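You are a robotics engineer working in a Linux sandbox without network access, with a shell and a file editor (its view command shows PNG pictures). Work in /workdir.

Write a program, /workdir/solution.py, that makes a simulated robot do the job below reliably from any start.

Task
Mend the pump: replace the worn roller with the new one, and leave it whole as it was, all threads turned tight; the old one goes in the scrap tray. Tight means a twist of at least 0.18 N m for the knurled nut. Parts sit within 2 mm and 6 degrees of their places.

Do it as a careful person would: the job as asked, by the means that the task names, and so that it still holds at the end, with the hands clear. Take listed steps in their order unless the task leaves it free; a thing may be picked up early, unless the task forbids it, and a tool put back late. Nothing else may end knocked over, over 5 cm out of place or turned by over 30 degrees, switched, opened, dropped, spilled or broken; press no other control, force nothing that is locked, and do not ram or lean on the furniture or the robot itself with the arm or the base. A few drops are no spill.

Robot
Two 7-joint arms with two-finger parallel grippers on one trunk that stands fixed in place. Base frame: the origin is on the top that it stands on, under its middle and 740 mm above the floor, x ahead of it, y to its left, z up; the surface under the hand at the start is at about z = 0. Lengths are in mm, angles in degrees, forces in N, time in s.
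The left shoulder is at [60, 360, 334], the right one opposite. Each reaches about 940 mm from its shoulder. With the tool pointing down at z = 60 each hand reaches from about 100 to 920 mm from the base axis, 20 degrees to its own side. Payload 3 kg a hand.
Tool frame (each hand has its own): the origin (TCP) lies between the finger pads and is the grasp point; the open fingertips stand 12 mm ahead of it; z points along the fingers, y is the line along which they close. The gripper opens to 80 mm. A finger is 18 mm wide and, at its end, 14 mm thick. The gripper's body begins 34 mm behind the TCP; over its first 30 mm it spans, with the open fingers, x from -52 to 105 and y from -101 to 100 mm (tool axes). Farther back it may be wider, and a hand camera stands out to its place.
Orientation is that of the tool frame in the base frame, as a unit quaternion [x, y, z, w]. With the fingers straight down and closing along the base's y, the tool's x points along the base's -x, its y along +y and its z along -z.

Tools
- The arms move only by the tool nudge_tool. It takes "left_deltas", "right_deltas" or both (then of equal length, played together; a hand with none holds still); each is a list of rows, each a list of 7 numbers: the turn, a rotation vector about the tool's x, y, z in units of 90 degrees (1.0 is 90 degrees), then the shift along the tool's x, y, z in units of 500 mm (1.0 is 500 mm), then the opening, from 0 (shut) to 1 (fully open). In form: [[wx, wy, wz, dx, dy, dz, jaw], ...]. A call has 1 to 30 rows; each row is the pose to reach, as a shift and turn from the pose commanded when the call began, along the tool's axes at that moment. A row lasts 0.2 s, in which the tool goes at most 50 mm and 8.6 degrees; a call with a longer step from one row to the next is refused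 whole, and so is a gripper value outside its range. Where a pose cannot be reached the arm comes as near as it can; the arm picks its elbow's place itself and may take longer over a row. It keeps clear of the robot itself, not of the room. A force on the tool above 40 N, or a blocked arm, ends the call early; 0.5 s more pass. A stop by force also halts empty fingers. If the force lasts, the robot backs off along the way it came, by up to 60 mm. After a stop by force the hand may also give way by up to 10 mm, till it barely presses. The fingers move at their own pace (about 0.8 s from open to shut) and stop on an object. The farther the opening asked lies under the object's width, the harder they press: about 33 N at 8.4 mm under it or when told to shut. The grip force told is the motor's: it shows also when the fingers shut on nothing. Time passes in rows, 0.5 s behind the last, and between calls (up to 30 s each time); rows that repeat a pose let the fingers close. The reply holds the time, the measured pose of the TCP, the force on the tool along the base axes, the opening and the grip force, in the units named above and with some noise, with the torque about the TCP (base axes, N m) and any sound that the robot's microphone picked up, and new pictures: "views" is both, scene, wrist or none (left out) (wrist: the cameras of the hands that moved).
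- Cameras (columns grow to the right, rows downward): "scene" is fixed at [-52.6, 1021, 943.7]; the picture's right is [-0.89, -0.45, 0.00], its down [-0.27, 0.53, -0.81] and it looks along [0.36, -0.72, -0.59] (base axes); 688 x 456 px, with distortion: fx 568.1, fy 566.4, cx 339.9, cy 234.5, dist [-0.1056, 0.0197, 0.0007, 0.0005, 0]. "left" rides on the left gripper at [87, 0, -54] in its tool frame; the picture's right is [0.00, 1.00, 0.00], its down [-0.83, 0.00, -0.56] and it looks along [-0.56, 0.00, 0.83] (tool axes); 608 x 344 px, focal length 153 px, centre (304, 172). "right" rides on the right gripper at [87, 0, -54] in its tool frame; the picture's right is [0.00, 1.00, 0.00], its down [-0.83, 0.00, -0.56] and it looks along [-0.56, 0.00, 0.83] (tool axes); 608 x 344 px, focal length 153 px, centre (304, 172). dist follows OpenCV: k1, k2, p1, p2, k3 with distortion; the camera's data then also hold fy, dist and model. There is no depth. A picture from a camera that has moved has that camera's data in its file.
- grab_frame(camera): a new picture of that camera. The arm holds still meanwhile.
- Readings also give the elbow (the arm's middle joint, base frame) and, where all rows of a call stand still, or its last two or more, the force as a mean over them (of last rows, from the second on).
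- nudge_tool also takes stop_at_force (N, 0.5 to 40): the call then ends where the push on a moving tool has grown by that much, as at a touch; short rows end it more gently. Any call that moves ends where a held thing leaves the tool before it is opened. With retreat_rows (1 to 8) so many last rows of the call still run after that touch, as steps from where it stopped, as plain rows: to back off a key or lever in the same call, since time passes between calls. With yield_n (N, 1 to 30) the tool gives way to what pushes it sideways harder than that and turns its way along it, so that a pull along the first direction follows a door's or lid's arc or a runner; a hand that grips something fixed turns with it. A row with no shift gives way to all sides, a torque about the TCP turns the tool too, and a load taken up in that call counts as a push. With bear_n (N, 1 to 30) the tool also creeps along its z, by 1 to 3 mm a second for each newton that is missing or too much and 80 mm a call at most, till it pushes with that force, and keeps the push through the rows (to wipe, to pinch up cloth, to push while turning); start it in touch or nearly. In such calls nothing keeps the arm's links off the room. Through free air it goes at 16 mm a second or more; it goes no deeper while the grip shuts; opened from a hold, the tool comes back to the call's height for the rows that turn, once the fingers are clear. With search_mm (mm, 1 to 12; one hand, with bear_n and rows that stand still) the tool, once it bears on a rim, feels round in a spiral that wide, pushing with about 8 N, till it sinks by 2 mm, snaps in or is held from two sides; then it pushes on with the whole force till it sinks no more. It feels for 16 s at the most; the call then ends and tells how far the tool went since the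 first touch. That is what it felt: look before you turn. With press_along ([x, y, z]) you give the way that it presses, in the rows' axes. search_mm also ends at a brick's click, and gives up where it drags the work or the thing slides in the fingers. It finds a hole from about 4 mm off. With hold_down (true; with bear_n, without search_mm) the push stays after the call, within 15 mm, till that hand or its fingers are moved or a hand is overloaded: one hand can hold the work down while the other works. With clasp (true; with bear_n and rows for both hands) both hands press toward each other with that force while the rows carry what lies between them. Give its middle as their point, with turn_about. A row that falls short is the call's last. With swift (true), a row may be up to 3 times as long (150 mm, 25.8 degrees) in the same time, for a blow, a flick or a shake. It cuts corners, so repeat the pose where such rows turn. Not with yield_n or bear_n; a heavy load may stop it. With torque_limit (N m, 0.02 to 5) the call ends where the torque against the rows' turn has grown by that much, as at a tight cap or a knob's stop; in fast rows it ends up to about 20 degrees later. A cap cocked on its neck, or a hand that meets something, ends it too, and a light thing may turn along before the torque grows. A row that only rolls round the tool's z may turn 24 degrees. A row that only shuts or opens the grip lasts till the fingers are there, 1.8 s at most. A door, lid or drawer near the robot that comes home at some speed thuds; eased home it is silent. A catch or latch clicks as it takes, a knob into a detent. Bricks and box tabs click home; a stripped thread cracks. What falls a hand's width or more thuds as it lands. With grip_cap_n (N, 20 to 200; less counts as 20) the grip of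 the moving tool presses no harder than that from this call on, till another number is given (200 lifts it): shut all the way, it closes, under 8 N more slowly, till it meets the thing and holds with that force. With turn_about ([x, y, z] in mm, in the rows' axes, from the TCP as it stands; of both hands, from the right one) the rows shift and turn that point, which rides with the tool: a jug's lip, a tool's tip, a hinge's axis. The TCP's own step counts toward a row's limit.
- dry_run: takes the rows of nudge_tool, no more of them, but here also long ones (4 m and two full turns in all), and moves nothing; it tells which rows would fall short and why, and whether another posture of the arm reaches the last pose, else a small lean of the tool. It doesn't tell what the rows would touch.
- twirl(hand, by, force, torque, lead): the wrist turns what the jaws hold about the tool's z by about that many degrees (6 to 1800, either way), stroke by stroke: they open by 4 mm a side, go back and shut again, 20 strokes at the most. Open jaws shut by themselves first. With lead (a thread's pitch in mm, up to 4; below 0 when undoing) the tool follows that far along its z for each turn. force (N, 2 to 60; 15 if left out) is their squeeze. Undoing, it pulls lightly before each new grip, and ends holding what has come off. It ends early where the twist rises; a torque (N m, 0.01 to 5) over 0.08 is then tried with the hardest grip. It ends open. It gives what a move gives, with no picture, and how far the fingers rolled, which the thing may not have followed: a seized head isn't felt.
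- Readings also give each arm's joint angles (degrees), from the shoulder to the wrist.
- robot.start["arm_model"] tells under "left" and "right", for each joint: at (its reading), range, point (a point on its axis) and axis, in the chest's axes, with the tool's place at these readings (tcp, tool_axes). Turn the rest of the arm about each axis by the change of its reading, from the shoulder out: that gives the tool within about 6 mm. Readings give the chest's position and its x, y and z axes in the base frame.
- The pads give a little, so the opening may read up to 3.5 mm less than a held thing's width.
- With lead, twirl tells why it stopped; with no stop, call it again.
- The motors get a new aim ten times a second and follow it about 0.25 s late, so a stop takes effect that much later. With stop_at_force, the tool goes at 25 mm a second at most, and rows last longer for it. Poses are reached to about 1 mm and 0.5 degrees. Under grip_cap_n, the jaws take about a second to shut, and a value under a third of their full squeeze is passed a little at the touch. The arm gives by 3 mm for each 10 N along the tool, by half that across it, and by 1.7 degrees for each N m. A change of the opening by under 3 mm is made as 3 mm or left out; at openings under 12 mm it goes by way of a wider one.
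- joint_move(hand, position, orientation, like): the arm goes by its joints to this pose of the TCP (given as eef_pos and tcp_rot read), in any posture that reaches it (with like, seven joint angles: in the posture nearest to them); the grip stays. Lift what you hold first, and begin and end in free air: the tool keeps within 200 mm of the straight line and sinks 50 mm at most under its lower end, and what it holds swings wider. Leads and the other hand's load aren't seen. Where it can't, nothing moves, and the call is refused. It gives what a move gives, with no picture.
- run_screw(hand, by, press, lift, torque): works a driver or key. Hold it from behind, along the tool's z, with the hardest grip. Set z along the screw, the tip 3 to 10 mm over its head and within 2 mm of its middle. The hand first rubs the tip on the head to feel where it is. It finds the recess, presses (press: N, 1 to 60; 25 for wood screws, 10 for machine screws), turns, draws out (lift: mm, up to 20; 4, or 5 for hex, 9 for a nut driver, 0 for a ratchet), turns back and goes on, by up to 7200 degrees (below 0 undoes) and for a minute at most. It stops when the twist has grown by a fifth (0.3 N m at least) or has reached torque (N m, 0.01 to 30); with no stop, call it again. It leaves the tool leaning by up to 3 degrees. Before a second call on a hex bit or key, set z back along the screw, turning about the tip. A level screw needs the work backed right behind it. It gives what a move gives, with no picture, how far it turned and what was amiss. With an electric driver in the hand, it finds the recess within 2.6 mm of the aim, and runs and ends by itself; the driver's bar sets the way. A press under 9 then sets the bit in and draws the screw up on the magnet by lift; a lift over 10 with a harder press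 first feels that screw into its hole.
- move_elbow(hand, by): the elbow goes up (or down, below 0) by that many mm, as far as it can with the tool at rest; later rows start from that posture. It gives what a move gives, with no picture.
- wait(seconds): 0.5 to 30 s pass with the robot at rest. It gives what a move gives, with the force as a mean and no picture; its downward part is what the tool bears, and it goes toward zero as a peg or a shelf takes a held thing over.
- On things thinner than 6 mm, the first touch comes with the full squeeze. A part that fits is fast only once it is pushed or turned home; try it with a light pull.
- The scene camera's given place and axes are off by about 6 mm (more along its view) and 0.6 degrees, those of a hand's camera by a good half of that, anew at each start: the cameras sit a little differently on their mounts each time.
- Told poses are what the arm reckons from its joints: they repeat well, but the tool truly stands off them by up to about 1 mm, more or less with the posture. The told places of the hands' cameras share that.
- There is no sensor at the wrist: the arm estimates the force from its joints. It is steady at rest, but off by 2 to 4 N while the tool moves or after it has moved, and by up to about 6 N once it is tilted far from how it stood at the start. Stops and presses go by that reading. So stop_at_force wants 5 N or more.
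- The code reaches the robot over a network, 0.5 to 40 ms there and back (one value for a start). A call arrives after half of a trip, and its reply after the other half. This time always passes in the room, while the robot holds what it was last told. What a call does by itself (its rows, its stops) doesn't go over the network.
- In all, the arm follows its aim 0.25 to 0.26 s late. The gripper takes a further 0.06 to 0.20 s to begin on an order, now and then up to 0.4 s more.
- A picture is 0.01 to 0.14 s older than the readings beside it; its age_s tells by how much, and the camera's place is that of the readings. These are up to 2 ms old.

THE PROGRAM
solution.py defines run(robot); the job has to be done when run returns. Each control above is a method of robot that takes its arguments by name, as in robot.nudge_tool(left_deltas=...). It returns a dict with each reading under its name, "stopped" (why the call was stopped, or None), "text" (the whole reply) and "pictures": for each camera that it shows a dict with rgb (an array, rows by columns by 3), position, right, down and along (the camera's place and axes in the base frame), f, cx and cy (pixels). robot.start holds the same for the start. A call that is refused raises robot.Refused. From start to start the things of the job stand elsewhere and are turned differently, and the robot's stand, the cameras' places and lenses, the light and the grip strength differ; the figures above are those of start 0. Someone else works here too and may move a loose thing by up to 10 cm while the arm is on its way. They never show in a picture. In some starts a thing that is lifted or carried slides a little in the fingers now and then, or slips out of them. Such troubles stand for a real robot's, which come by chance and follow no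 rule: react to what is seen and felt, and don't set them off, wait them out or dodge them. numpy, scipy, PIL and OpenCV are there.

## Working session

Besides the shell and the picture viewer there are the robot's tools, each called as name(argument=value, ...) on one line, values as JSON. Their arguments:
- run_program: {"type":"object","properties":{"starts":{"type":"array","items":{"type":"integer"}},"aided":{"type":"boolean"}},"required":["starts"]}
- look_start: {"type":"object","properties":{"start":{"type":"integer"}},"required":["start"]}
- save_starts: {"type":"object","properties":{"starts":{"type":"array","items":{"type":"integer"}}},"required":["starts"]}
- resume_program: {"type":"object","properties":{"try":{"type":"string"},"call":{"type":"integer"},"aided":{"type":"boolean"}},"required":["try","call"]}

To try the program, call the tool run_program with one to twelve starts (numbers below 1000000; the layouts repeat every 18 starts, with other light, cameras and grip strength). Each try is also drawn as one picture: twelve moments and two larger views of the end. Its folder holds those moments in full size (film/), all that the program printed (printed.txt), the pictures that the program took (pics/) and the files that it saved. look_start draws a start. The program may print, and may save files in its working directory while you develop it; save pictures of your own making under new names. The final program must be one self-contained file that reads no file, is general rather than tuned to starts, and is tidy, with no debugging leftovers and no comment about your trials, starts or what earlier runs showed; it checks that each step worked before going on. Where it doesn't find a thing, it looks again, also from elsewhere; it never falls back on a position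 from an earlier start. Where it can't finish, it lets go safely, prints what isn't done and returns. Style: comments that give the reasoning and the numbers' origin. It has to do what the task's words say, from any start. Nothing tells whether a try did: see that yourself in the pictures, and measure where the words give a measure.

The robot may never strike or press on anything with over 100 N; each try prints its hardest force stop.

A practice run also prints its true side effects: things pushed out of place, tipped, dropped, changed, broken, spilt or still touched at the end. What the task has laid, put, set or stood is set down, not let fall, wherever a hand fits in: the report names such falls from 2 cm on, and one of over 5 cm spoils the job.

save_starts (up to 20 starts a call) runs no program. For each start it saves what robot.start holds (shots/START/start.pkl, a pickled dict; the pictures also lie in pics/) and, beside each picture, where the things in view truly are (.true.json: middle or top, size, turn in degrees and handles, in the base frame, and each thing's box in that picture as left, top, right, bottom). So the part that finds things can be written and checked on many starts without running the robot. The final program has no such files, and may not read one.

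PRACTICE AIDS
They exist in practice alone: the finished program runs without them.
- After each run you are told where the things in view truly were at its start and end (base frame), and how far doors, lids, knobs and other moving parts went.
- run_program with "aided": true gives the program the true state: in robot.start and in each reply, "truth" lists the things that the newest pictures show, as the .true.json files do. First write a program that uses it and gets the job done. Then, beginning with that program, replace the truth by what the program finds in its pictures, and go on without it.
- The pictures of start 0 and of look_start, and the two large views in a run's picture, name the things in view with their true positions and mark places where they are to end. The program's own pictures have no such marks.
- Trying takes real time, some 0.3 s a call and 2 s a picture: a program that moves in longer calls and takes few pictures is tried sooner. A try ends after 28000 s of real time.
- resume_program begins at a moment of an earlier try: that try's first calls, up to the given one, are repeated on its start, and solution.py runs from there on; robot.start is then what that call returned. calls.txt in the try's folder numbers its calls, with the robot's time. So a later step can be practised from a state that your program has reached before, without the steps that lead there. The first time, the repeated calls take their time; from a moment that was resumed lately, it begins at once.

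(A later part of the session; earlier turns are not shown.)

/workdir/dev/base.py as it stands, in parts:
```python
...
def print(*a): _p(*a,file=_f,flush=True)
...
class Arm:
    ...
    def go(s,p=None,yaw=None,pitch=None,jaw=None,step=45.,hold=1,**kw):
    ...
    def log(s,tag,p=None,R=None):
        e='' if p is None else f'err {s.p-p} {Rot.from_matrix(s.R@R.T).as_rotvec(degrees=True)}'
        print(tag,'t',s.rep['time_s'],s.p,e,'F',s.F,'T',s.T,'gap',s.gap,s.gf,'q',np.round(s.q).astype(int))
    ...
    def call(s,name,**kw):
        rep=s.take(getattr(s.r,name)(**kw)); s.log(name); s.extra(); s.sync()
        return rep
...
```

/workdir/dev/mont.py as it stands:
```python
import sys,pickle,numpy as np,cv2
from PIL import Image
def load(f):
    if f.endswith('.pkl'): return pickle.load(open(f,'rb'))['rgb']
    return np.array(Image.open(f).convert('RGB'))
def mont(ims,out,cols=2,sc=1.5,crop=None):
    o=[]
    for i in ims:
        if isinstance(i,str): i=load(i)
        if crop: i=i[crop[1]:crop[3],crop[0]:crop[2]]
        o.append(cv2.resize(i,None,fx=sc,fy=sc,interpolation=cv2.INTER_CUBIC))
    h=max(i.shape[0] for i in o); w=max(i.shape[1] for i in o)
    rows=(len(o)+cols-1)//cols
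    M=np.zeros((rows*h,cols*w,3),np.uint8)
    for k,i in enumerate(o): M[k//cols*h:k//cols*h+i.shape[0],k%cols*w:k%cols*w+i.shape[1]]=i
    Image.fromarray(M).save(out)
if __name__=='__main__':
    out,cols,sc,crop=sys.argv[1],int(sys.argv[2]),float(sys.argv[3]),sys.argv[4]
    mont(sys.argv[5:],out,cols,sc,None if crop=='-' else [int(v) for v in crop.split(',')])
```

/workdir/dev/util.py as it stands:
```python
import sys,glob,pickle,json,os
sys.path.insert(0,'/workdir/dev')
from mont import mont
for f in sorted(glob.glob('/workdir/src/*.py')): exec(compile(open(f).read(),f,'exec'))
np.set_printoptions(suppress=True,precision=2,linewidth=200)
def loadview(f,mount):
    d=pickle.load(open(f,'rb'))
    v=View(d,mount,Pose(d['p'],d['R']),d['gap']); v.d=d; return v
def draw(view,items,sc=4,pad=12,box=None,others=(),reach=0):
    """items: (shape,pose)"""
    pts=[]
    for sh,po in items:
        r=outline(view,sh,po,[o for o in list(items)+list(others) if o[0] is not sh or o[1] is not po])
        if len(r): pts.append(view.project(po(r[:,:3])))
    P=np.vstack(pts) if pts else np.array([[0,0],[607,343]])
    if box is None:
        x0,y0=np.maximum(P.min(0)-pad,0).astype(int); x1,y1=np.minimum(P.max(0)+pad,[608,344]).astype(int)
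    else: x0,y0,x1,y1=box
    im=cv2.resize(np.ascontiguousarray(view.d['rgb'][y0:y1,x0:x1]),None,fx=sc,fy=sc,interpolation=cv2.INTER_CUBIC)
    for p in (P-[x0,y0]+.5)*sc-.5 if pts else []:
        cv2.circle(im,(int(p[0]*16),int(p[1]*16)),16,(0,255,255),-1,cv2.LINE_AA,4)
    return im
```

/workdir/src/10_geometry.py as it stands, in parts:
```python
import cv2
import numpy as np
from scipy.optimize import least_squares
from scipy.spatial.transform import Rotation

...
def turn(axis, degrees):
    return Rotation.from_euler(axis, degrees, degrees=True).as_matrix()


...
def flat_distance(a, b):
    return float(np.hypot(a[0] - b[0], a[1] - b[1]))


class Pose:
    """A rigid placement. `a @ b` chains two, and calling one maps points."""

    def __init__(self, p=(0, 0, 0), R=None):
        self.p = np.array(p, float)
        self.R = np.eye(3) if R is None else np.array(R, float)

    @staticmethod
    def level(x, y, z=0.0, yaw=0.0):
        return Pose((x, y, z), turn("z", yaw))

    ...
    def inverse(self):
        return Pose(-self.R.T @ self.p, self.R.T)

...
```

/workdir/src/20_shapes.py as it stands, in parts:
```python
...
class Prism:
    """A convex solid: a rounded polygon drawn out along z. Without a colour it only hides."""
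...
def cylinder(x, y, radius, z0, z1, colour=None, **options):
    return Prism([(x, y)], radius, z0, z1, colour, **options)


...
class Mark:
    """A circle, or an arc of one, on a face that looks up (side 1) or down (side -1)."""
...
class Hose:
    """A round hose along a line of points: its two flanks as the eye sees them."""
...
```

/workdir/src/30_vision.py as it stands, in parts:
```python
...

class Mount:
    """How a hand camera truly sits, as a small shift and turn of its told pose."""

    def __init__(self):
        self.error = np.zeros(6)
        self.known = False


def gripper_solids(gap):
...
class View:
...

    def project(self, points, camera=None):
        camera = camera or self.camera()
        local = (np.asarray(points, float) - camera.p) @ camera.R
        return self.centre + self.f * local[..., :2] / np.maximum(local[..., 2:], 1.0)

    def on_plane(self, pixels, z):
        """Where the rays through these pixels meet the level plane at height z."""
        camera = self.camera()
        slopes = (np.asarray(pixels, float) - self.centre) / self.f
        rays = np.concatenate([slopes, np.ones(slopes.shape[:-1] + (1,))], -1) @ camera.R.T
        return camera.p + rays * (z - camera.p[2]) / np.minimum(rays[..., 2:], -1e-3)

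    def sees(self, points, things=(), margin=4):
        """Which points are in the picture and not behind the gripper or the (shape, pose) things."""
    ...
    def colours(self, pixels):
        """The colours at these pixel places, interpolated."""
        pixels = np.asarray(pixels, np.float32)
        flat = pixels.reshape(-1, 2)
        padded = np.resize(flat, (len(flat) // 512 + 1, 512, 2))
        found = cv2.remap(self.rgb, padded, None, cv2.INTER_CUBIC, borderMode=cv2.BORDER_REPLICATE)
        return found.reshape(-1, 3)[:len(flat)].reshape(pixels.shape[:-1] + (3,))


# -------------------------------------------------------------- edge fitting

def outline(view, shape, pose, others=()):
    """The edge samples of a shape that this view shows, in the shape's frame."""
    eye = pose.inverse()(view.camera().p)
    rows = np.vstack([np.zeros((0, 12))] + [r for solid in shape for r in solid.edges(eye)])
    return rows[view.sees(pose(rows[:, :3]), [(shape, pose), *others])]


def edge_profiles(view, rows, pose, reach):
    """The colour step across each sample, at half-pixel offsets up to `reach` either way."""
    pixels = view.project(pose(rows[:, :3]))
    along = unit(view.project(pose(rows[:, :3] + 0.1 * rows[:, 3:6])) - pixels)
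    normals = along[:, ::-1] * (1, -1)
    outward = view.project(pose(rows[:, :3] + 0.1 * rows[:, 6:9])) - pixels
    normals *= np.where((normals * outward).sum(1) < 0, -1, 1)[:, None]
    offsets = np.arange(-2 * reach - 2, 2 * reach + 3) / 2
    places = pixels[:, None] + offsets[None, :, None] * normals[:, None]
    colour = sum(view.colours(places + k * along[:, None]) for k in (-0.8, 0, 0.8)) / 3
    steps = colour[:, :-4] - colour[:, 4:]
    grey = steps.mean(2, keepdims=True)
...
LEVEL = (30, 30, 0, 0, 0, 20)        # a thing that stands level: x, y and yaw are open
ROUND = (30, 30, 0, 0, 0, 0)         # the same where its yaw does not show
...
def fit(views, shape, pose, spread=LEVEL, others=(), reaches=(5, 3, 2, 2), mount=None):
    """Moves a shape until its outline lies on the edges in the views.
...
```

View /workdir/pics/m.png

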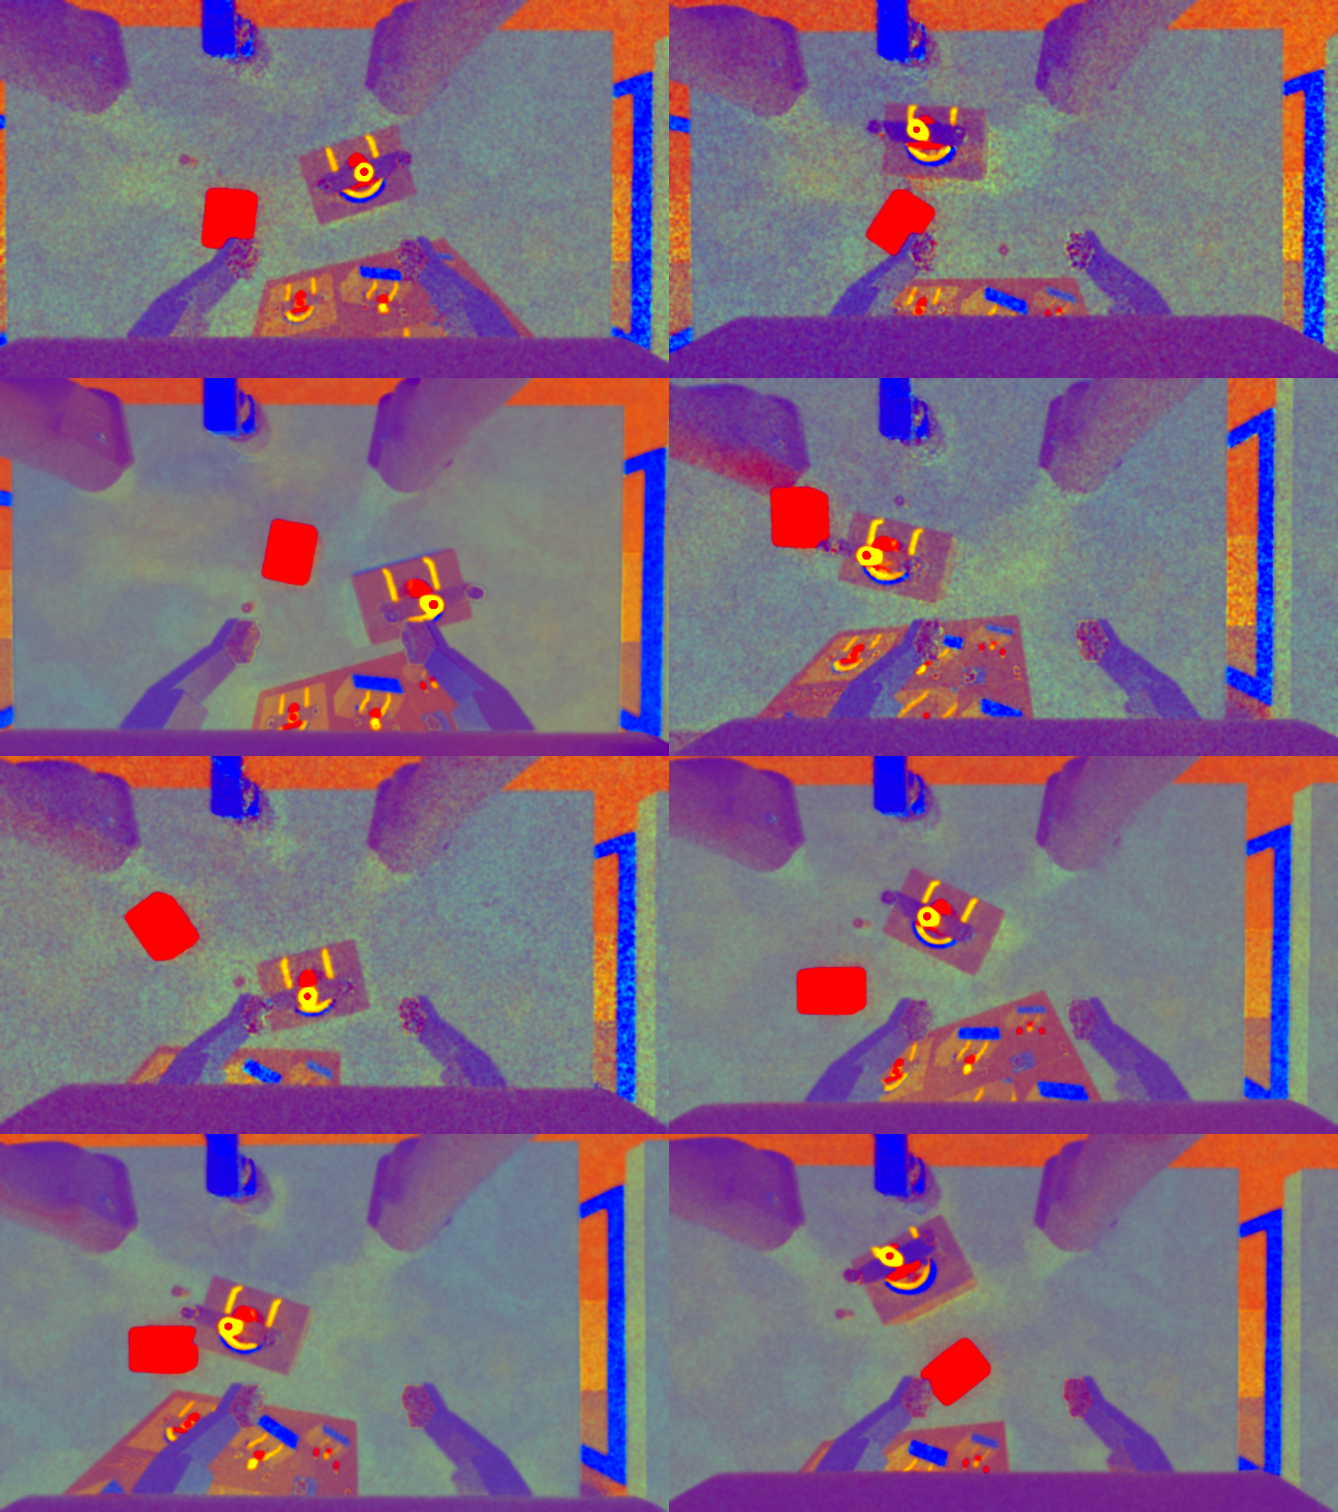

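```bash
cd /workdir; 
python3 - <<'E'
import re
p='src/10_geometry.py'; s=open(p).read()
s=s.replace("import cv2\nimport numpy as np\nfrom scipy.optimize import least_squares\n","import copy\n\nimport cv2\nimport numpy as np\n")
open(p,'w').write(s)
p='src/30_vision.py'; s=open(p).read()
s=s.replace('''class Mount:
    """How a hand camera truly sits, as a small shift and turn of its told pose."""

    def __init__(self):
        self.error = np.zeros(6)
        self.known = False
''','''class Mount:
    """How a hand camera truly sits (a small shift and turn of its told pose) and tints."""

    def __init__(self):
        self.error = np.zeros(6)
        self.known = False
        self.table_colour = None
''')
s=s.replace('''    def project(self, points''','''    def from_tool(self):
        """The same view with the tool frame as its world, for what the fingers hold."""
        view = copy.copy(self)
        view.told, view.tool = self.tool.inverse() @ self.told, Pose()
        return view

    def project(self, points''')
s=s.replace('''        return found.reshape(-1, 3)[:len(flat)].reshape(pixels.shape[:-1] + (3,))
''','''        return found.reshape(-1, 3)[:len(flat)].reshape(pixels.shape[:-1] + (3,))

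    def tints(self):
        """Per pixel how much lighter, greener and warmer than the table it is, as logarithms.

        Ratios to the table's own colour are free of the camera's cast, and the last
        two also of shadows. The table fills most of the work area in a camera's first view.
        """
        if self.mount.table_colour is None:
            spots = grid(100, 450, -350, 450, 10).reshape(-1, 3)
            colours = np.log(self.colours(self.project(spots[self.sees(spots)])).clip(0) + 4)
            self.mount.table_colour = np.median(colours - colours[:, 1:2], 0) + np.median(colours[:, 1])
        r, g, b = np.moveaxis(np.log(cv2.GaussianBlur(self.rgb, (0, 0), 1.0) + 4) - self.mount.table_colour, 2, 0)
        return (r + g + b) / 3, g - (r + b) / 2, r - b

    def open_pixels(self, things, z):
        """A mask of the pixels that show the plane at height z past the gripper and the things."""
        height, width = self.rgb.shape[:2]
        pixels = np.stack(np.meshgrid(np.arange(1, width, 3), np.arange(1, height, 3)), -1)
        points = self.on_plane(pixels, z)
        clear = self.sees(points, things).reshape(points.shape[:2]) & (np.abs(points[..., :2]) < 900).all(2)
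        return cv2.resize(clear.astype(np.uint8), (width, height), interpolation=cv2.INTER_NEAREST) > 0
''')
open(p,'w').write(s)
p='src/10_geometry.py'; s=open(p).read()
s=s.replace('''class Pose:''','''def grid(x0, x1, y0, y1, step, z=0.0):
    """Points on a level plane, as an array of x by y by 3."""
    x, y = np.meshgrid(np.arange(x0, x1 + 0.1, step), np.arange(y0, y1 + 0.1, step), indexing="ij")
    return np.stack([x, y, np.full(x.shape, float(z))], -1)


class Pose:''')
open(p,'w').write(s)
E
cat > src/40_models.py <<'E'


# -------------------------------------------------------- the pump and parts

# Sizes are the pump's own, measured on pictures of it. The pump's frame has its origin on
# the table under the rotor, x along the bridge, and the label and worn roller towards -y.
# A part's frame has its origin at the foot of its axis.
PINS = [24 * turn("z", angle)[:2, 0] for angle in (-90, 30, 150)]
STUD_X, STUD_TOP, PIN_TOP, DECK = 66.0, 129.0, 106.0, 64.5
TRAY_FLOOR = 4.0


def nut_shape(x=0.0, y=0.0, z=0.0):
    return [cylinder(x, y, 12.55, z + 6.2, z + 18, DARK), cylinder(x, y, 8, z, z + 6.2, DARK),
            Mark(x, y, 3.1, z + 18, DARK)]


def bridge_shape(x=0.0, y=0.0, z=0.0):
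    return [box(x - 77.9, x + 77.9, y - 14.9, y + 14.9, z, z + 8, 12.6, ANY, spacing=3),
            cylinder(x, y, 13.43, z + 8, z + 24, YELLOW), Mark(x, y, 8.32, z + 24, ANY),
            *(Mark(x + s * STUD_X, y, 3.4, z + 8, ANY, spacing=1.0) for s in (-1, 1))]


def plate_shape(x=0.0, y=0.0, z=0.0):
    holes = [(x + px, y + py) for px, py in PINS]
    return [Prism(holes, 7.5, z, z + 4.6, RED), cylinder(x, y, 7.75, z + 4.6, z + 24.4, RED),
            *(Mark(*hole, 3.0, z + 4.6, RED, inward=True, spacing=1.0) for hole in holes)]


def roller_shape(x=0.0, y=0.0, z=0.0, colour=ANY):
    return [cylinder(x, y, 10.5, z, z + 26, colour, spacing=1.5, crease=True),
            Mark(x, y, 3.3, z + 26, DARK, spacing=1.0), Mark(x, y, 3.3, z, DARK, side=-1, spacing=1.0)]


def worn_roller_shape(x=0.0, y=0.0, z=0.0):
    return [cylinder(x, y, 10.3, z, z + 26, RED, spacing=1.5)]


def pump_shape():
    """What stays on the pump: housing, rotor, track, hose, posts, studs, pins, two good rollers."""
    solids = [box(-100, 100, -70, 70, 4, DECK, 3, ANY, spacing=5, foot=False),
              cylinder(0, 0, 35.4, DECK, 76.15, ANY, spacing=3, foot=False),
              Mark(0, 0, 49.9, 86.9, BLUE, arc=(3, 177), spacing=3),
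              Mark(0, 0, 42.3, 86.9, BLUE, arc=(3, 177), spacing=3, inward=True),
              cylinder(*PINS[0], 2.83, 76, PIN_TOP, ANY, foot=False)]
    for side, pin in zip((1, -1), PINS[1:]):
        solids += [Hose([(side * 39.6, y, 83.1) for y in np.linspace(-45, 0, 16)], 3.7, YELLOW),
                   cylinder(side * STUD_X, 0, 6.9, DECK, 108.6, ANY, foot=False),
                   cylinder(side * STUD_X, 0, 2.92, 108.6, 127, ANY, foot=False),
                   cylinder(*pin, 10.5, 76, 102, ANY, foot=False, crease=True)]
    return solids


def tray_shape():
    return [box(-60, 60, -45, 45, 26, 30, 9, RED, spacing=4), box(-57, 57, -42, 42, 0, 26, 9, RED, spacing=4)]


# What each thing looks like next to the table, from the (light, green, warm) tints.
def is_table(light, green, warm):
    return (green > -0.027) & (green < 0.08) & (np.abs(warm) < 0.11)


def is_white(light, green, warm):
    return (green < -0.027) & (green > -0.15) & (np.abs(warm) < 0.2)


def is_black(light, green, warm):
    return (light < -0.65) & (green < -0.02) & (np.abs(warm) < 0.35)


def is_red(light, green, warm):
    return (green < -0.3) & (warm > 0.6)


def is_brass(light, green, warm):
    return (green > 0.25) & (warm > 0.8)


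def is_brown(light, green, warm):
    return (np.abs(green + 0.05) < 0.2) & (warm > 0.5)


# ------------------------------------------------------------------- finding

def patches(view, looks, area, z, things=()):
    """Where patches of a colour lie on the plane at height z, if they cover about `area` mm²."""
    mask = (looks(*view.tints()) & view.open_pixels(things, z)).astype(np.uint8)
    count, labels = cv2.connectedComponents(cv2.morphologyEx(mask, cv2.MORPH_CLOSE, np.ones((3, 3), np.uint8)))
    found = []
    for label in range(1, count):
        rows, columns = np.nonzero(labels == label)
        corners = np.c_[columns, rows][:, None] + [(-0.5, -0.5), (0.5, -0.5), (0.5, 0.5), (-0.5, 0.5)]
        points = view.on_plane(corners.reshape(-1, 2), z)
        hull = cv2.convexHull(points[:, :2].astype(np.float32))
        # Half hidden it shows less; seen from the side, up to a few times more.
        if 0.3 * area < cv2.contourArea(hull) < 4 * area:
            found.append(np.r_[cv2.minAreaRect(hull)[0], z])
    return found


def likeness(view, shape, pose, others):
    """A quick score of how much edge lies within three pixels of the shape's outline."""
    rows = outline(view, shape, pose, others)
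    if len(rows) < 12:
        return 0.0
    _, _, offsets, steps = edge_profiles(view, rows, pose, 3)
    return float((np.clip(steps / 40, 0, 1) * np.exp(-(offsets / 4) ** 2)).max(1).mean())


def best_fit(view, shape, guesses, spread, others=(), tries=3):
    """Fits the shape from the likeliest of the guessed poses. Returns the best pose and its share."""
    ranked = sorted(guesses, key=lambda pose: -likeness(view, shape, pose, others))
    fits = [fit([view], shape, pose, spread, others, reaches=(7, 5, 3, 2, 2)) for pose in ranked[:tries]]
    return max(fits, key=lambda result: result[1], default=(None, 0.0))
E
cat > /tmp/t.py <<'E'
import sys,time; sys.path.insert(0,'/workdir/dev')
from util import *
PUMP=pump_shape()+worn_roller_shape(*PINS[0],76)+plate_shape(0,0,102)+bridge_shape(0,0,109)+nut_shape(66,0,117)+nut_shape(-66,0,117)
ims=[]
for d in sorted(glob.glob('/workdir/runs/00[89]_start*/T.pkl')):
    T=pickle.load(open(d,'rb')); d=d[:-5]
    for side in ('left','right'):
        t0=time.time()
        v=loadview(d+f'survey_{side}.pkl',Mount()); out=d[-12:]+side[0]
        def err(n,p):
            if n not in T: return '?'
            return f"{flat_distance(p.p,T[n]['centre']):.0f}"
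        res=[best_fit(v,PUMP,[Pose.level(p[0],p[1],0,y) for y in range(0,360,8)],(30,30,5,.5,.5,20),tries=2) for p in patches(v,is_brass,600,128)]
        res.sort(key=lambda r:-r[1]); out+=' P '+' '.join(f"{q:.2f}/{err('media pump',p)}" for p,q in res[:2])
        oth=[(PUMP,res[0][0])] if res and res[0][1]>.5 else []
        res=[best_fit(v,tray_shape(),[Pose.level(p[0],p[1],0,y) for y in range(0,180,10)],LEVEL,oth) for p in patches(v,is_red,10800,20,oth)]
        res.sort(key=lambda r:-r[1]); out+=' T '+' '.join(f"{q:.2f}/{err('scrap tray',p)}" for p,q in res[:2])
        if res: ims.append(draw(v,[(tray_shape(),res[0][0])],sc=3))
        res=[best_fit(v,roller_shape(),[Pose.level(p[0],p[1],0,0)],ROUND,oth) for p in patches(v,is_white,450,18,oth)]
        res.sort(key=lambda r:-r[1]); out+=f' R{len(res)} '+' '.join(f"{q:.2f}/{err('roller',p)}" for p,q in res[:3])
        print(out,f'{time.time()-t0:.1f}s')
mont(ims[:18],'/workdir/pics/m.png',6,1)
E
python3 /tmp/t.py
```

```text
/008_start0/l P  T 0.77/2 R24 0.92/2 0.76/124 0.54/276 1.4s
/008_start0/r P 0.93/6 T 1.00/5 R32 0.69/183 0.62/677 0.56/152 1.8s
/008_start4/l P  T 0.72/6 R16 0.58/531 0.58/515 0.39/986 0.5s
/008_start4/r P 0.36/9 T 0.71/2 R12 0.86/2 0.75/390 0.54/456 1.1s
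/008_start6/l P  T 0.95/7 R13 0.92/7 0.68/232 0.62/168 0.4s
/008_start6/r P 0.93/4 T 1.00/3 R8 0.90/4 0.39/235 0.36/570 1.4s
/008_start9/l P 0.86/8 T 0.74/5 R23 0.95/6 0.46/749 0.39/780 1.8s
/008_start9/r P  T 0.37/27 R17 0.97/5 0.79/207 0.54/203 0.5s
/009_start1/l P  T 0.83/9 R30 0.85/11 0.85/355 0.63/339 0.6s
/009_start1/r P 0.89/2 T 0.75/7 R10 0.94/5 0.33/585 0.31/573 1.6s
009_start10/l P  T 0.94/5 R24 0.88/1 0.62/128 0.44/227 0.6s
009_start10/r P 0.89/3 T 0.98/8 R21 0.86/11 0.45/1101 0.36/708 2.0s
009_start11/l P  T 0.89/6 R22 0.86/7 0.84/364 0.62/271 0.6s
009_start11/r P 0.78/3 T 1.00/4 R19 0.89/3 0.41/586 0.36/543 2.1s
009_start12/l P  T 0.74/8 R3 0.92/8 0.23/978 0.08/947 0.3s
009_start12/r P 0.88/2 T 1.00/1 R10 0.89/2 0.47/279 0.00/808 1.8s
009_start14/l P  T 0.97/4 R11 0.58/490 0.48/430 0.45/281 0.5s
009_start14/r P 0.38/15 T 0.83/3 R34 0.49/440 0.49/338 0.46/499 1.5s
009_start15/l P  T 0.86/13 R27 0.95/12 0.64/321 0.59/255 0.6s
009_start15/r P 0.50/6 T 1.00/5 R36 0.96/7 0.61/246 0.56/382 2.3s
009_start16/l P 0.86/2 T 0.77/11 R15 0.96/5 0.86/851 0.65/376 1.9s
009_start16/r P  T 1.00/5 R10 0.95/3 0.66/341 0.62/359 0.4s
009_start17/l P  T 1.00/3 R14 0.88/3 0.55/402 0.54/88 0.4s
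009_start17/r P  T 0.75/3 R9 1.00/2 0.45/401 0.26/541 0.4s
/009_start2/l P  T 0.73/3 R6 0.95/1 0.29/906 0.23/870 0.4s
/009_start2/r P 0.51/2 T 1.00/4 R18 1.00/463 0.77/279 0.77/154 2.0s
/009_start5/l P  T 0.69/9 R17 0.85/2 0.50/163 0.33/847 0.5s
/009_start5/r P 0.94/6 T 1.00/5 R9 0.31/389 0.28/657 0.23/663 1.8s
/009_start7/l P  T 0.63/7 R22 0.92/6 0.63/750 0.61/276 0.6s
/009_start7/r P  T 0.71/3 R12 0.97/4 0.57/111 0.51/171 0.5s
/009_start8/l P 0.81/6 T 0.82/9 R5 0.92/8 0.40/367 0.36/325 1.8s
/009_start8/r P 0.81/4 T 1.00/4 R16 0.87/5 0.49/293 0.44/457 2.6s
```

View /workdir/pics/m.png

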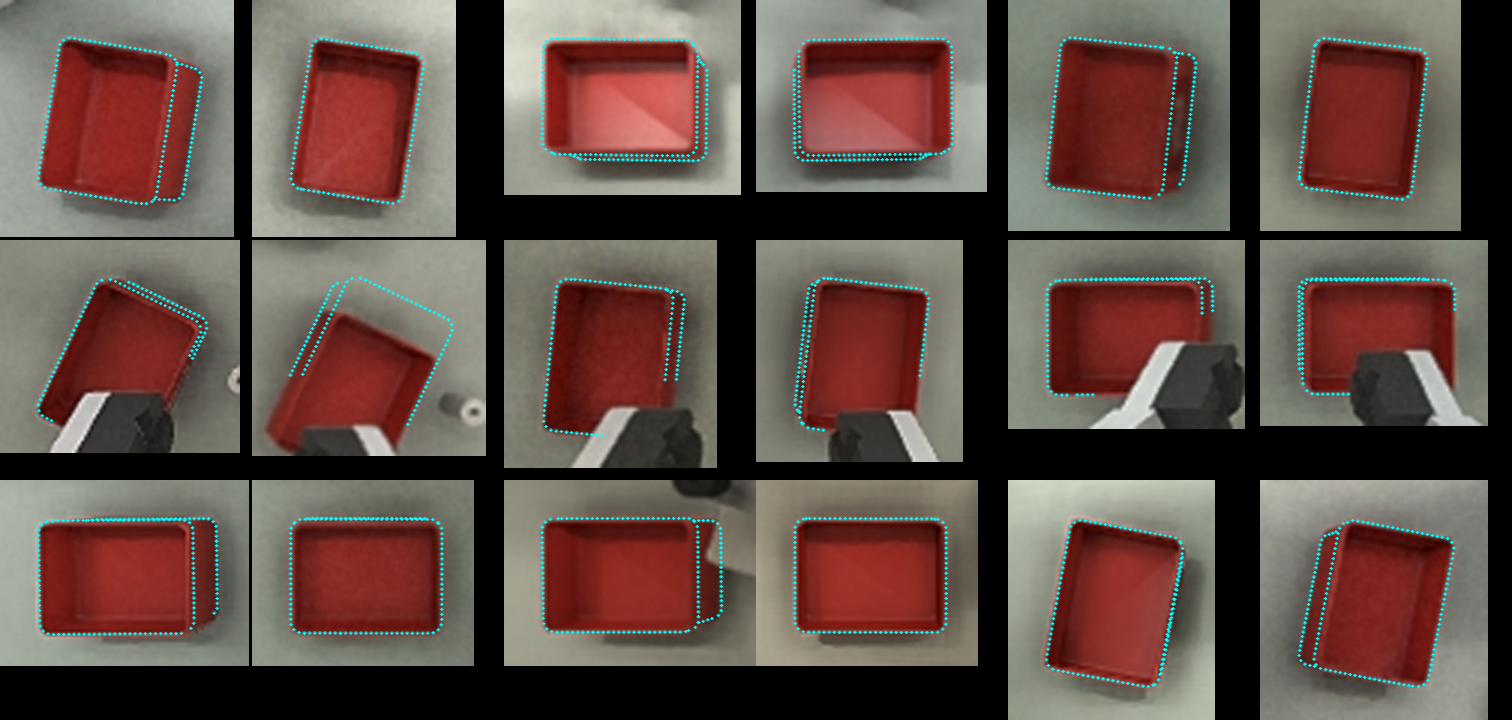

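```bash
cd /workdir; cat > /tmp/t.py <<'E'
import sys,time; sys.path.insert(0,'/workdir/dev')
from util import *
PUMP=pump_shape()+worn_roller_shape(*PINS[0],76)+plate_shape(0,0,102)+bridge_shape(0,0,109)+nut_shape(66,0,117)+nut_shape(-66,0,117)
for d in sorted(glob.glob('/workdir/runs/00[89]_start*/T.pkl'))[::2]:
    T=pickle.load(open(d,'rb')); d=d[:-5]
    c=loadview(d+'cal0.pkl',Mount()); side=c.d['side']; m=Mount()
    v=loadview(d+f'survey_{side}.pkl',m); v.tints()
    V=[loadview(d+f'cal{k}.pkl',m) for k in range(5)]
    P=Pose.level(*T['media pump']['centre'][:2],0,T['media pump']['yaw'])
    P,q=fit(V,PUMP,P,mount=m,reaches=(8,6,4,3,2,2)); m.known=True
    for w in (v,V[1]):
        t=np.dstack(w.tints()); out=f'{d[-9:]} {q:.2f}'
        for n,pts in (('brass',[[11*np.cos(a),11*np.sin(a),133] for a in range(6)]),('hose',[[s*39.6,y,85] for s in (1,-1) for y in (-40,-30)]),('nut',[[66*s+8*np.cos(a),8*np.sin(a),135] for a in range(6) for s in (1,-1)]),('deck',[[80,-50,64.5],[-80,-50,64.5]]),('tab',[[x,y,0] for x in (-200,200) for y in (-100,-50,0)])):
            px=np.round(w.project(P(pts))).astype(int).clip(0,[607,343]); out+=f' {n} {np.median(t[px[:,1],px[:,0]],0)}'
        print(out)
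E
python3 /tmp/t.py
```

```text
8_start0/ 0.87 brass [-0.67  0.17  0.93] hose [-0.32  0.06  0.37] nut [-1.17 -0.02 -0.01] deck [ 0.02 -0.02  0.04] tab [-0.08 -0.    0.01]
8_start0/ 0.87 brass [-1.02  0.36  1.3 ] hose [-0.34  0.08  0.42] nut [-1.42 -0.03 -0.01] deck [-0.1  -0.02  0.02] tab [-0.26  0.01  0.01]
8_start6/ 0.89 brass [-0.46  0.13  0.75] hose [-0.17  0.05  0.35] nut [-1.07 -0.03  0.  ] deck [ 0.09 -0.03  0.02] tab [-0.04 -0.01 -0.  ]
8_start6/ 0.89 brass [-0.86  0.37  1.31] hose [-0.15  0.08  0.42] nut [-1.23 -0.04 -0.  ] deck [ 0.05 -0.02  0.02] tab [-0.24  0.   -0.  ]
9_start1/ 0.89 brass [-0.4   0.08  0.68] hose [-0.02  0.03  0.29] nut [-0.82 -0.04 -0.01] deck [ 0.11 -0.03  0.03] tab [ 0.1  -0.01  0.  ]
9_start1/ 0.89 brass [-0.67  0.34  1.26] hose [-0.1   0.08  0.42] nut [-1.17 -0.04 -0.03] deck [ 0.14 -0.03  0.03] tab [ 0.07  0.   -0.01]
_start11/ 0.86 brass [-0.64  0.19  0.92] hose [-0.76 -0.03  0.6 ] nut [-0.9  -0.04 -0.02] deck [ 0.18 -0.03  0.03] tab [ 0.01 -0.   -0.  ]
_start11/ 0.86 brass [-0.61  0.33  1.24] hose [-0.1   0.08  0.42] nut [-1.18 -0.04 -0.02] deck [ 0.16 -0.02  0.03] tab [ 0.13 -0.   -0.01]
_start14/ 0.90 brass [-0.59  0.2   0.99] hose [0.08 0.04 0.32] nut [-1.06 -0.03 -0.01] deck [ 0.33 -0.03  0.03] tab [ 0.15 -0.    0.  ]
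_start14/ 0.90 brass [-0.68  0.34  1.27] hose [0.03 0.07 0.41] nut [-1.15 -0.04 -0.02] deck [ 0.26 -0.03  0.03] tab [0.09 0.   0.  ]
_start16/ 0.88 brass [-0.61  0.15  0.89] hose [-0.04  0.03  0.28] nut [-1.24 -0.04 -0.  ] deck [ 0.17 -0.03  0.02] tab [-0.04 -0.    0.01]
_start16/ 0.88 brass [-0.62  0.34  1.26] hose [-0.13  0.08  0.44] nut [-1.26 -0.03 -0.01] deck [ 0.08 -0.03  0.03] tab [-0.13  0.    0.02]
9_start2/ 0.90 brass [-0.56  0.18  0.87] hose [-0.08  0.06  0.38] nut [-1.18 -0.04 -0.01] deck [ 0.27 -0.03  0.02] tab [-0.07  0.   -0.  ]
9_start2/ 0.90 brass [-1.05  0.37  1.34] hose [-0.33  0.08  0.44] nut [-1.41 -0.04 -0.02] deck [ 0.03 -0.03  0.03] tab [-0.38  0.    0.  ]
9_start7/ 0.83 brass [-0.26  0.18  0.85] hose [-0.14  0.05  0.32] nut [-0.69 -0.04  0.  ] deck [ 0.24 -0.03  0.02] tab [-0.03 -0.   -0.01]
9_start7/ 0.83 brass [-0.67  0.32  1.22] hose [-0.2   0.08  0.42] nut [-1.33 -0.04 -0.01] deck [ 0.05 -0.03  0.02] tab [-0.12  0.01 -0.01]
```

```bash
cd /workdir; python3 - <<'E'
p='src/40_models.py'; s=open(p).read()
s=s.replace("(green > -0.027) & (green < 0.08) & (np.abs(warm) < 0.11)","(green > -0.016) & (green < 0.05) & (np.abs(warm) < 0.08)")
s=s.replace("(green < -0.027) & (green > -0.15) & (np.abs(warm) < 0.2)","(green < -0.016) & (green > -0.1) & (np.abs(warm) < 0.15)")
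s=s.replace("(light < -0.65) & (green < -0.02) & (np.abs(warm) < 0.35)","(light < -0.6) & (green < -0.01) & (np.abs(warm) < 0.25)")
s=s.replace("(green > 0.25) & (warm > 0.8)","(green > 0.1) & (warm > 0.62)")
s=s.replace("(green < -0.3) & (warm > 0.6)","(green < -0.25) & (warm > 0.5)")
open(p,'w').write(s)
E
cat > /tmp/t.py <<'E'
import sys,time; sys.path.insert(0,'/workdir/dev')
from util import *
ims=[]
def paint(v):
    t=v.tints(); im=(v.d['rgb']*.4).astype(np.uint8)
    for f,c in ((is_table,(0,110,0)),(is_white,(230,230,230)),(is_black,(0,0,255)),(is_brown,(150,90,0)),(is_red,(255,0,0)),(is_brass,(255,255,0))): im[f(*t)]=c
    im[~v.open_pixels((),0)]//=3
    return im
for s,side in ((7,'right'),(14,'left'),(5,'left'),(17,'left'),(16,'right'),(2,'right')):
    ims.append(paint(loadview(f'/workdir/runs/009_start{s}/survey_{side}.pkl',Mount())))
m=Mount(); loadview('/workdir/runs/007_start3/nut1_down2.pkl',m).tints()
for n in ('worn_down2','plate_down2'): ims.append(paint(loadview(f'/workdir/runs/007_start3/{n}.pkl',m)))
mont(ims,'/workdir/pics/m.png',2,1.1)
E
python3 /tmp/t.py
```

```text
(no output)
```

View /workdir/pics/m.png

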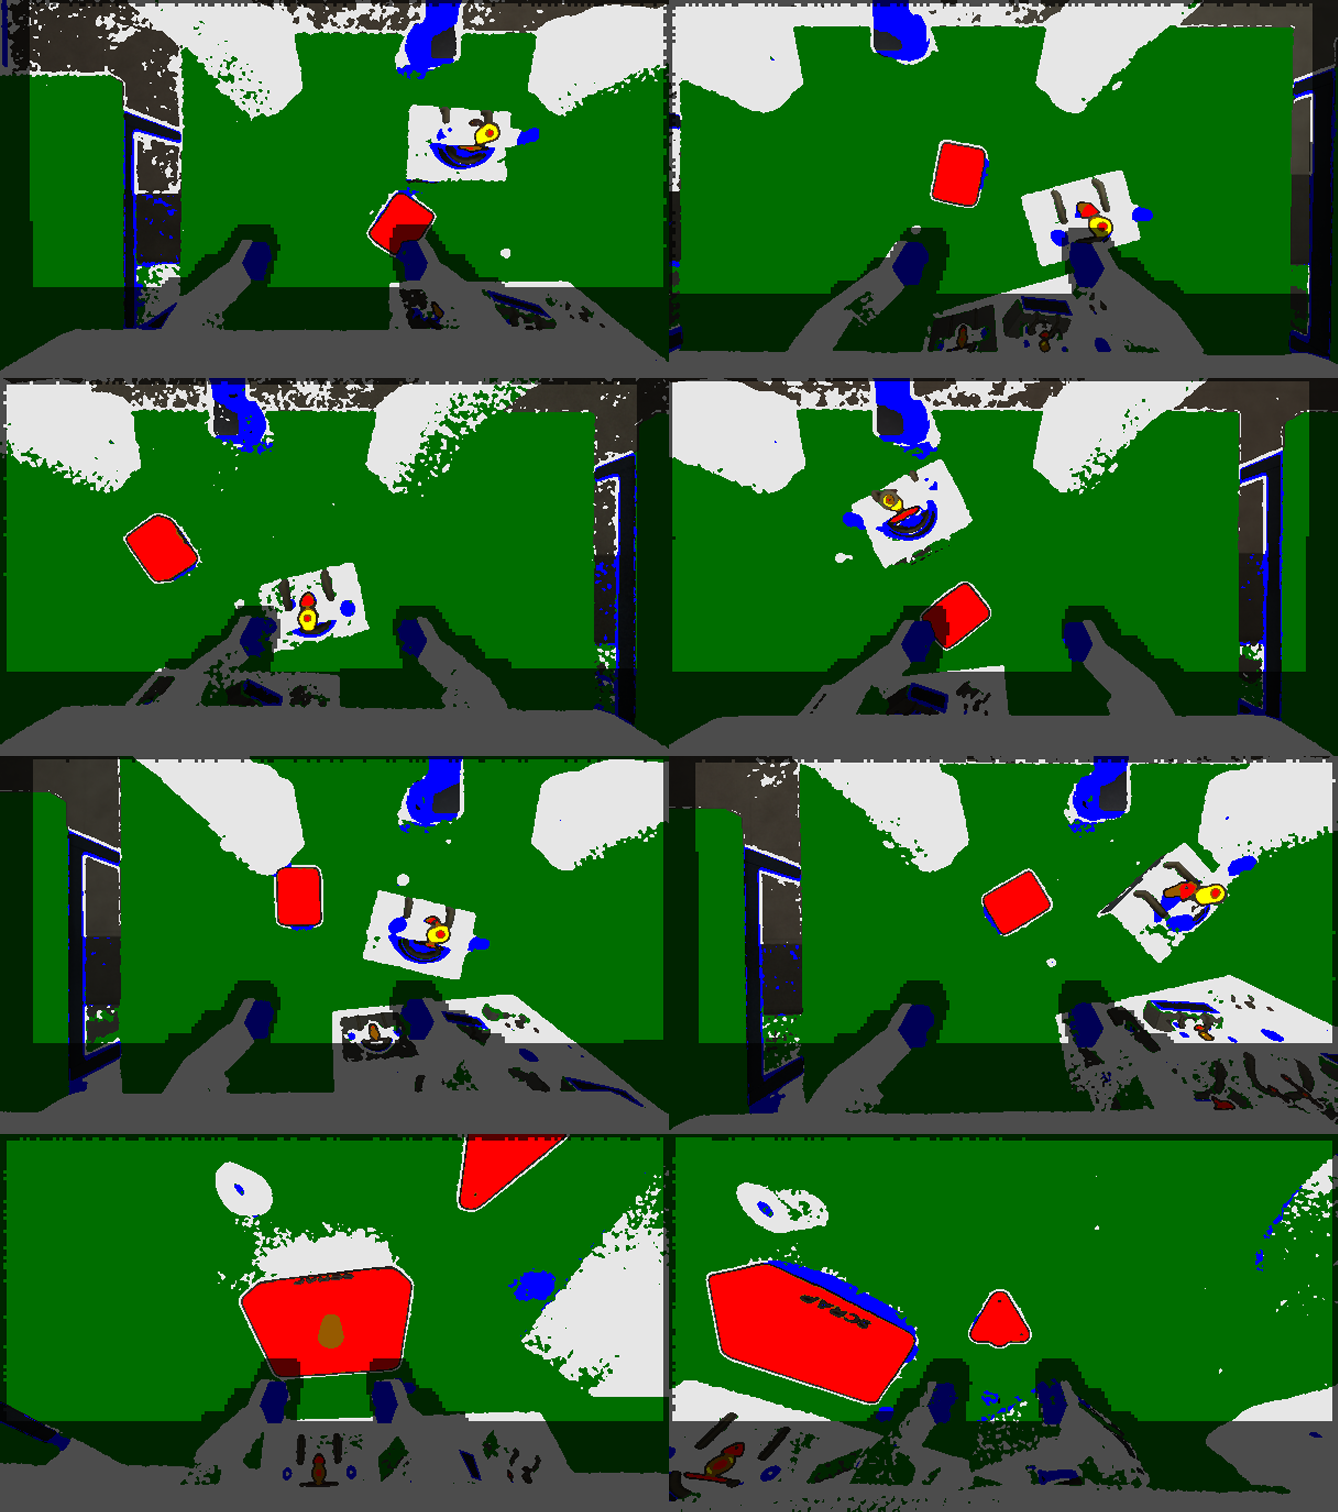

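```bash
cd /workdir; cat > /tmp/t.py <<'E'
import sys,time; sys.path.insert(0,'/workdir/dev')
from util import *
ims=[]
for s in (2,9,12,3,13,8):
    d=pickle.load(open(f'/workdir/shots/{s}/start.pkl','rb')); pic=d['pictures']['scene']
    R=np.array([pic['right'],pic['down'],pic['along']]); K=np.array([[pic['f'],0,pic['cx']],[0,pic.get('fy',pic['f']),pic['cy']],[0,0,1]])
    best=None
    for side in ('left','right'):
        T=Pose(d[side+'_eef_pos'],Rotation.from_quat(d[side+'_tcp_rot']).as_matrix())
        pr=lambda P: cv2.projectPoints((T(P)-pic['position'])@R.T,np.zeros(3),np.zeros(3),K,np.array(pic.get('dist',[0]*5),float))[0][:,0]
        c=pr([[20,0,-60]])[0]
        if 60<c[0]<620 and 40<c[1]<400:
            x0,y0=int(max(c[0]-90,0)),int(max(c[1]-80,0)); im=cv2.resize(np.ascontiguousarray(pic['rgb'][y0:y0+160,x0:x0+180]),None,fx=2.6,fy=2.6,interpolation=cv2.INTER_CUBIC)
            P=(pr([[-52,-101,-34],[105,-101,-34],[105,101,-34],[-52,101,-34]])-[x0,y0]+.5)*2.6
            cv2.polylines(im,[P.astype(np.int32)],True,(255,0,255),1); ims.append(im)
mont(ims[:6],'/workdir/pics/m.png',3,1); print(len(ims))
E
python3 /tmp/t.py
```

```text
9
```

View /workdir/pics/m.png

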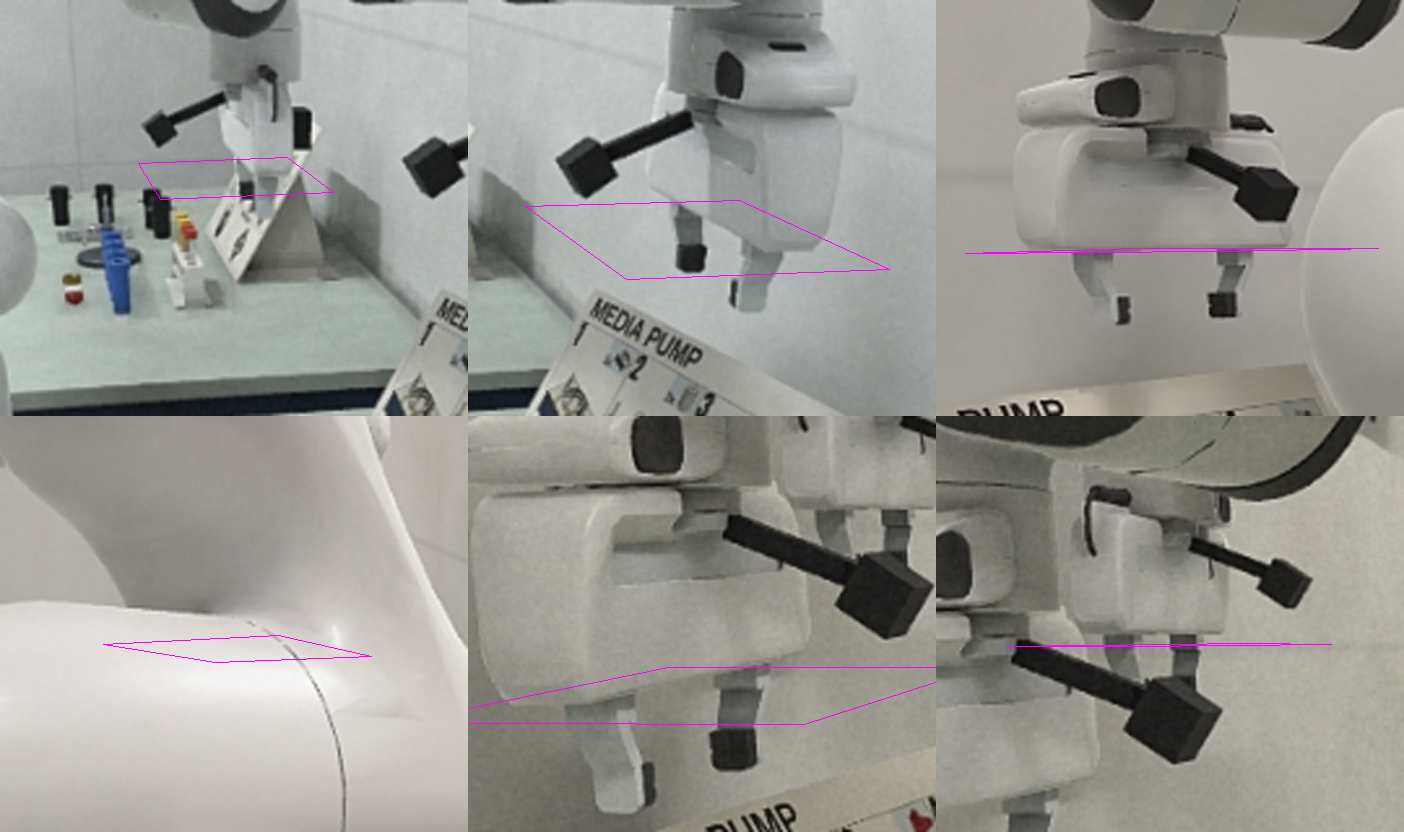

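```bash
cd /workdir; cp dev/base.py solution.py; cat >> solution.py <<'E'
def run(robot):
    A={s:Arm(robot,s) for s in ('left','right')}
    for s,a in A.items(): a.go([*a.cp[:2],max(a.cp[2],380)],hold=0)
    A['right'].go([250,-720,420],-45)
    a=A['left']
    a.go([420,400,330],-40)
    for z in (131,180,60):
        for d in (340,310,290,270,250,230,210):
            a.go([60+d,400,z],-40)
        a.go([330,400,z],-40)
        for y in (30,-120,-40): a.go([330,400,z],y)
        a.go([420,400,z],-40); a.call('move_elbow',hand='left',by=200)
    a.go([420,400,330],-40)
    a.go([380,-200,200],-100)
    for z in (131,180,50):
        for d in (760,780,790,800,810,820,835):
            a.go([60+d*np.cos(-1.1),360+d*np.sin(-1.1),z],-100)
        a.go([380,-200,200],-100)
E
```

```text
(no output)
```

run_program(starts=[9])

```text
start 9: the program ran to its end; ended at 96 s after 71 calls; force stops 0; side effects: none; picture: runs/010_start9/film.png
truly, at the start (base frame, mm): media pump middle [157.0, -69.0, 65.0], turned -105.0 degrees; roller middle [163.0, -93.0, 89.0], turned -105.0 degrees; roller middle [403.0, 99.0, 13.0], turned 162.0 degrees; roller plate middle [151.0, -68.0, 116.0], turned -105.0 degrees; bearing bridge middle [157.0, -69.0, 121.0], turned -105.0 degrees; knurled nut middle [140.0, -133.0, 126.0], turned -105.0 degrees; worn roller middle [134.0, -63.0, 89.0], turned -105.0 degrees; scrap tray top [393.0, 2.0, 4.0], turned 154.0 degrees; leaflet middle [603.0, 130.0, 133.0], turned -89.0 degrees; scrap tray middle [393.0, 2.0, 15.0], turned 154.0 degrees
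truly, at the end (base frame, mm): media pump middle [157.0, -69.0, 65.0], turned -105.0 degrees; roller middle [163.0, -93.0, 89.0], turned -105.0 degrees; roller middle [403.0, 99.0, 13.0], turned 162.0 degrees; roller plate middle [151.0, -68.0, 116.0], turned -105.0 degrees; bearing bridge middle [157.0, -69.0, 121.0], turned -105.0 degrees; knurled nut middle [140.0, -133.0, 126.0], turned -105.0 degrees; worn roller middle [134.0, -63.0, 89.0], turned -105.0 degrees; scrap tray middle [393.0, 2.0, 15.0], turned 154.0 degrees; leaflet middle [603.0, 130.0, 133.0], turned -89.0 degrees
```

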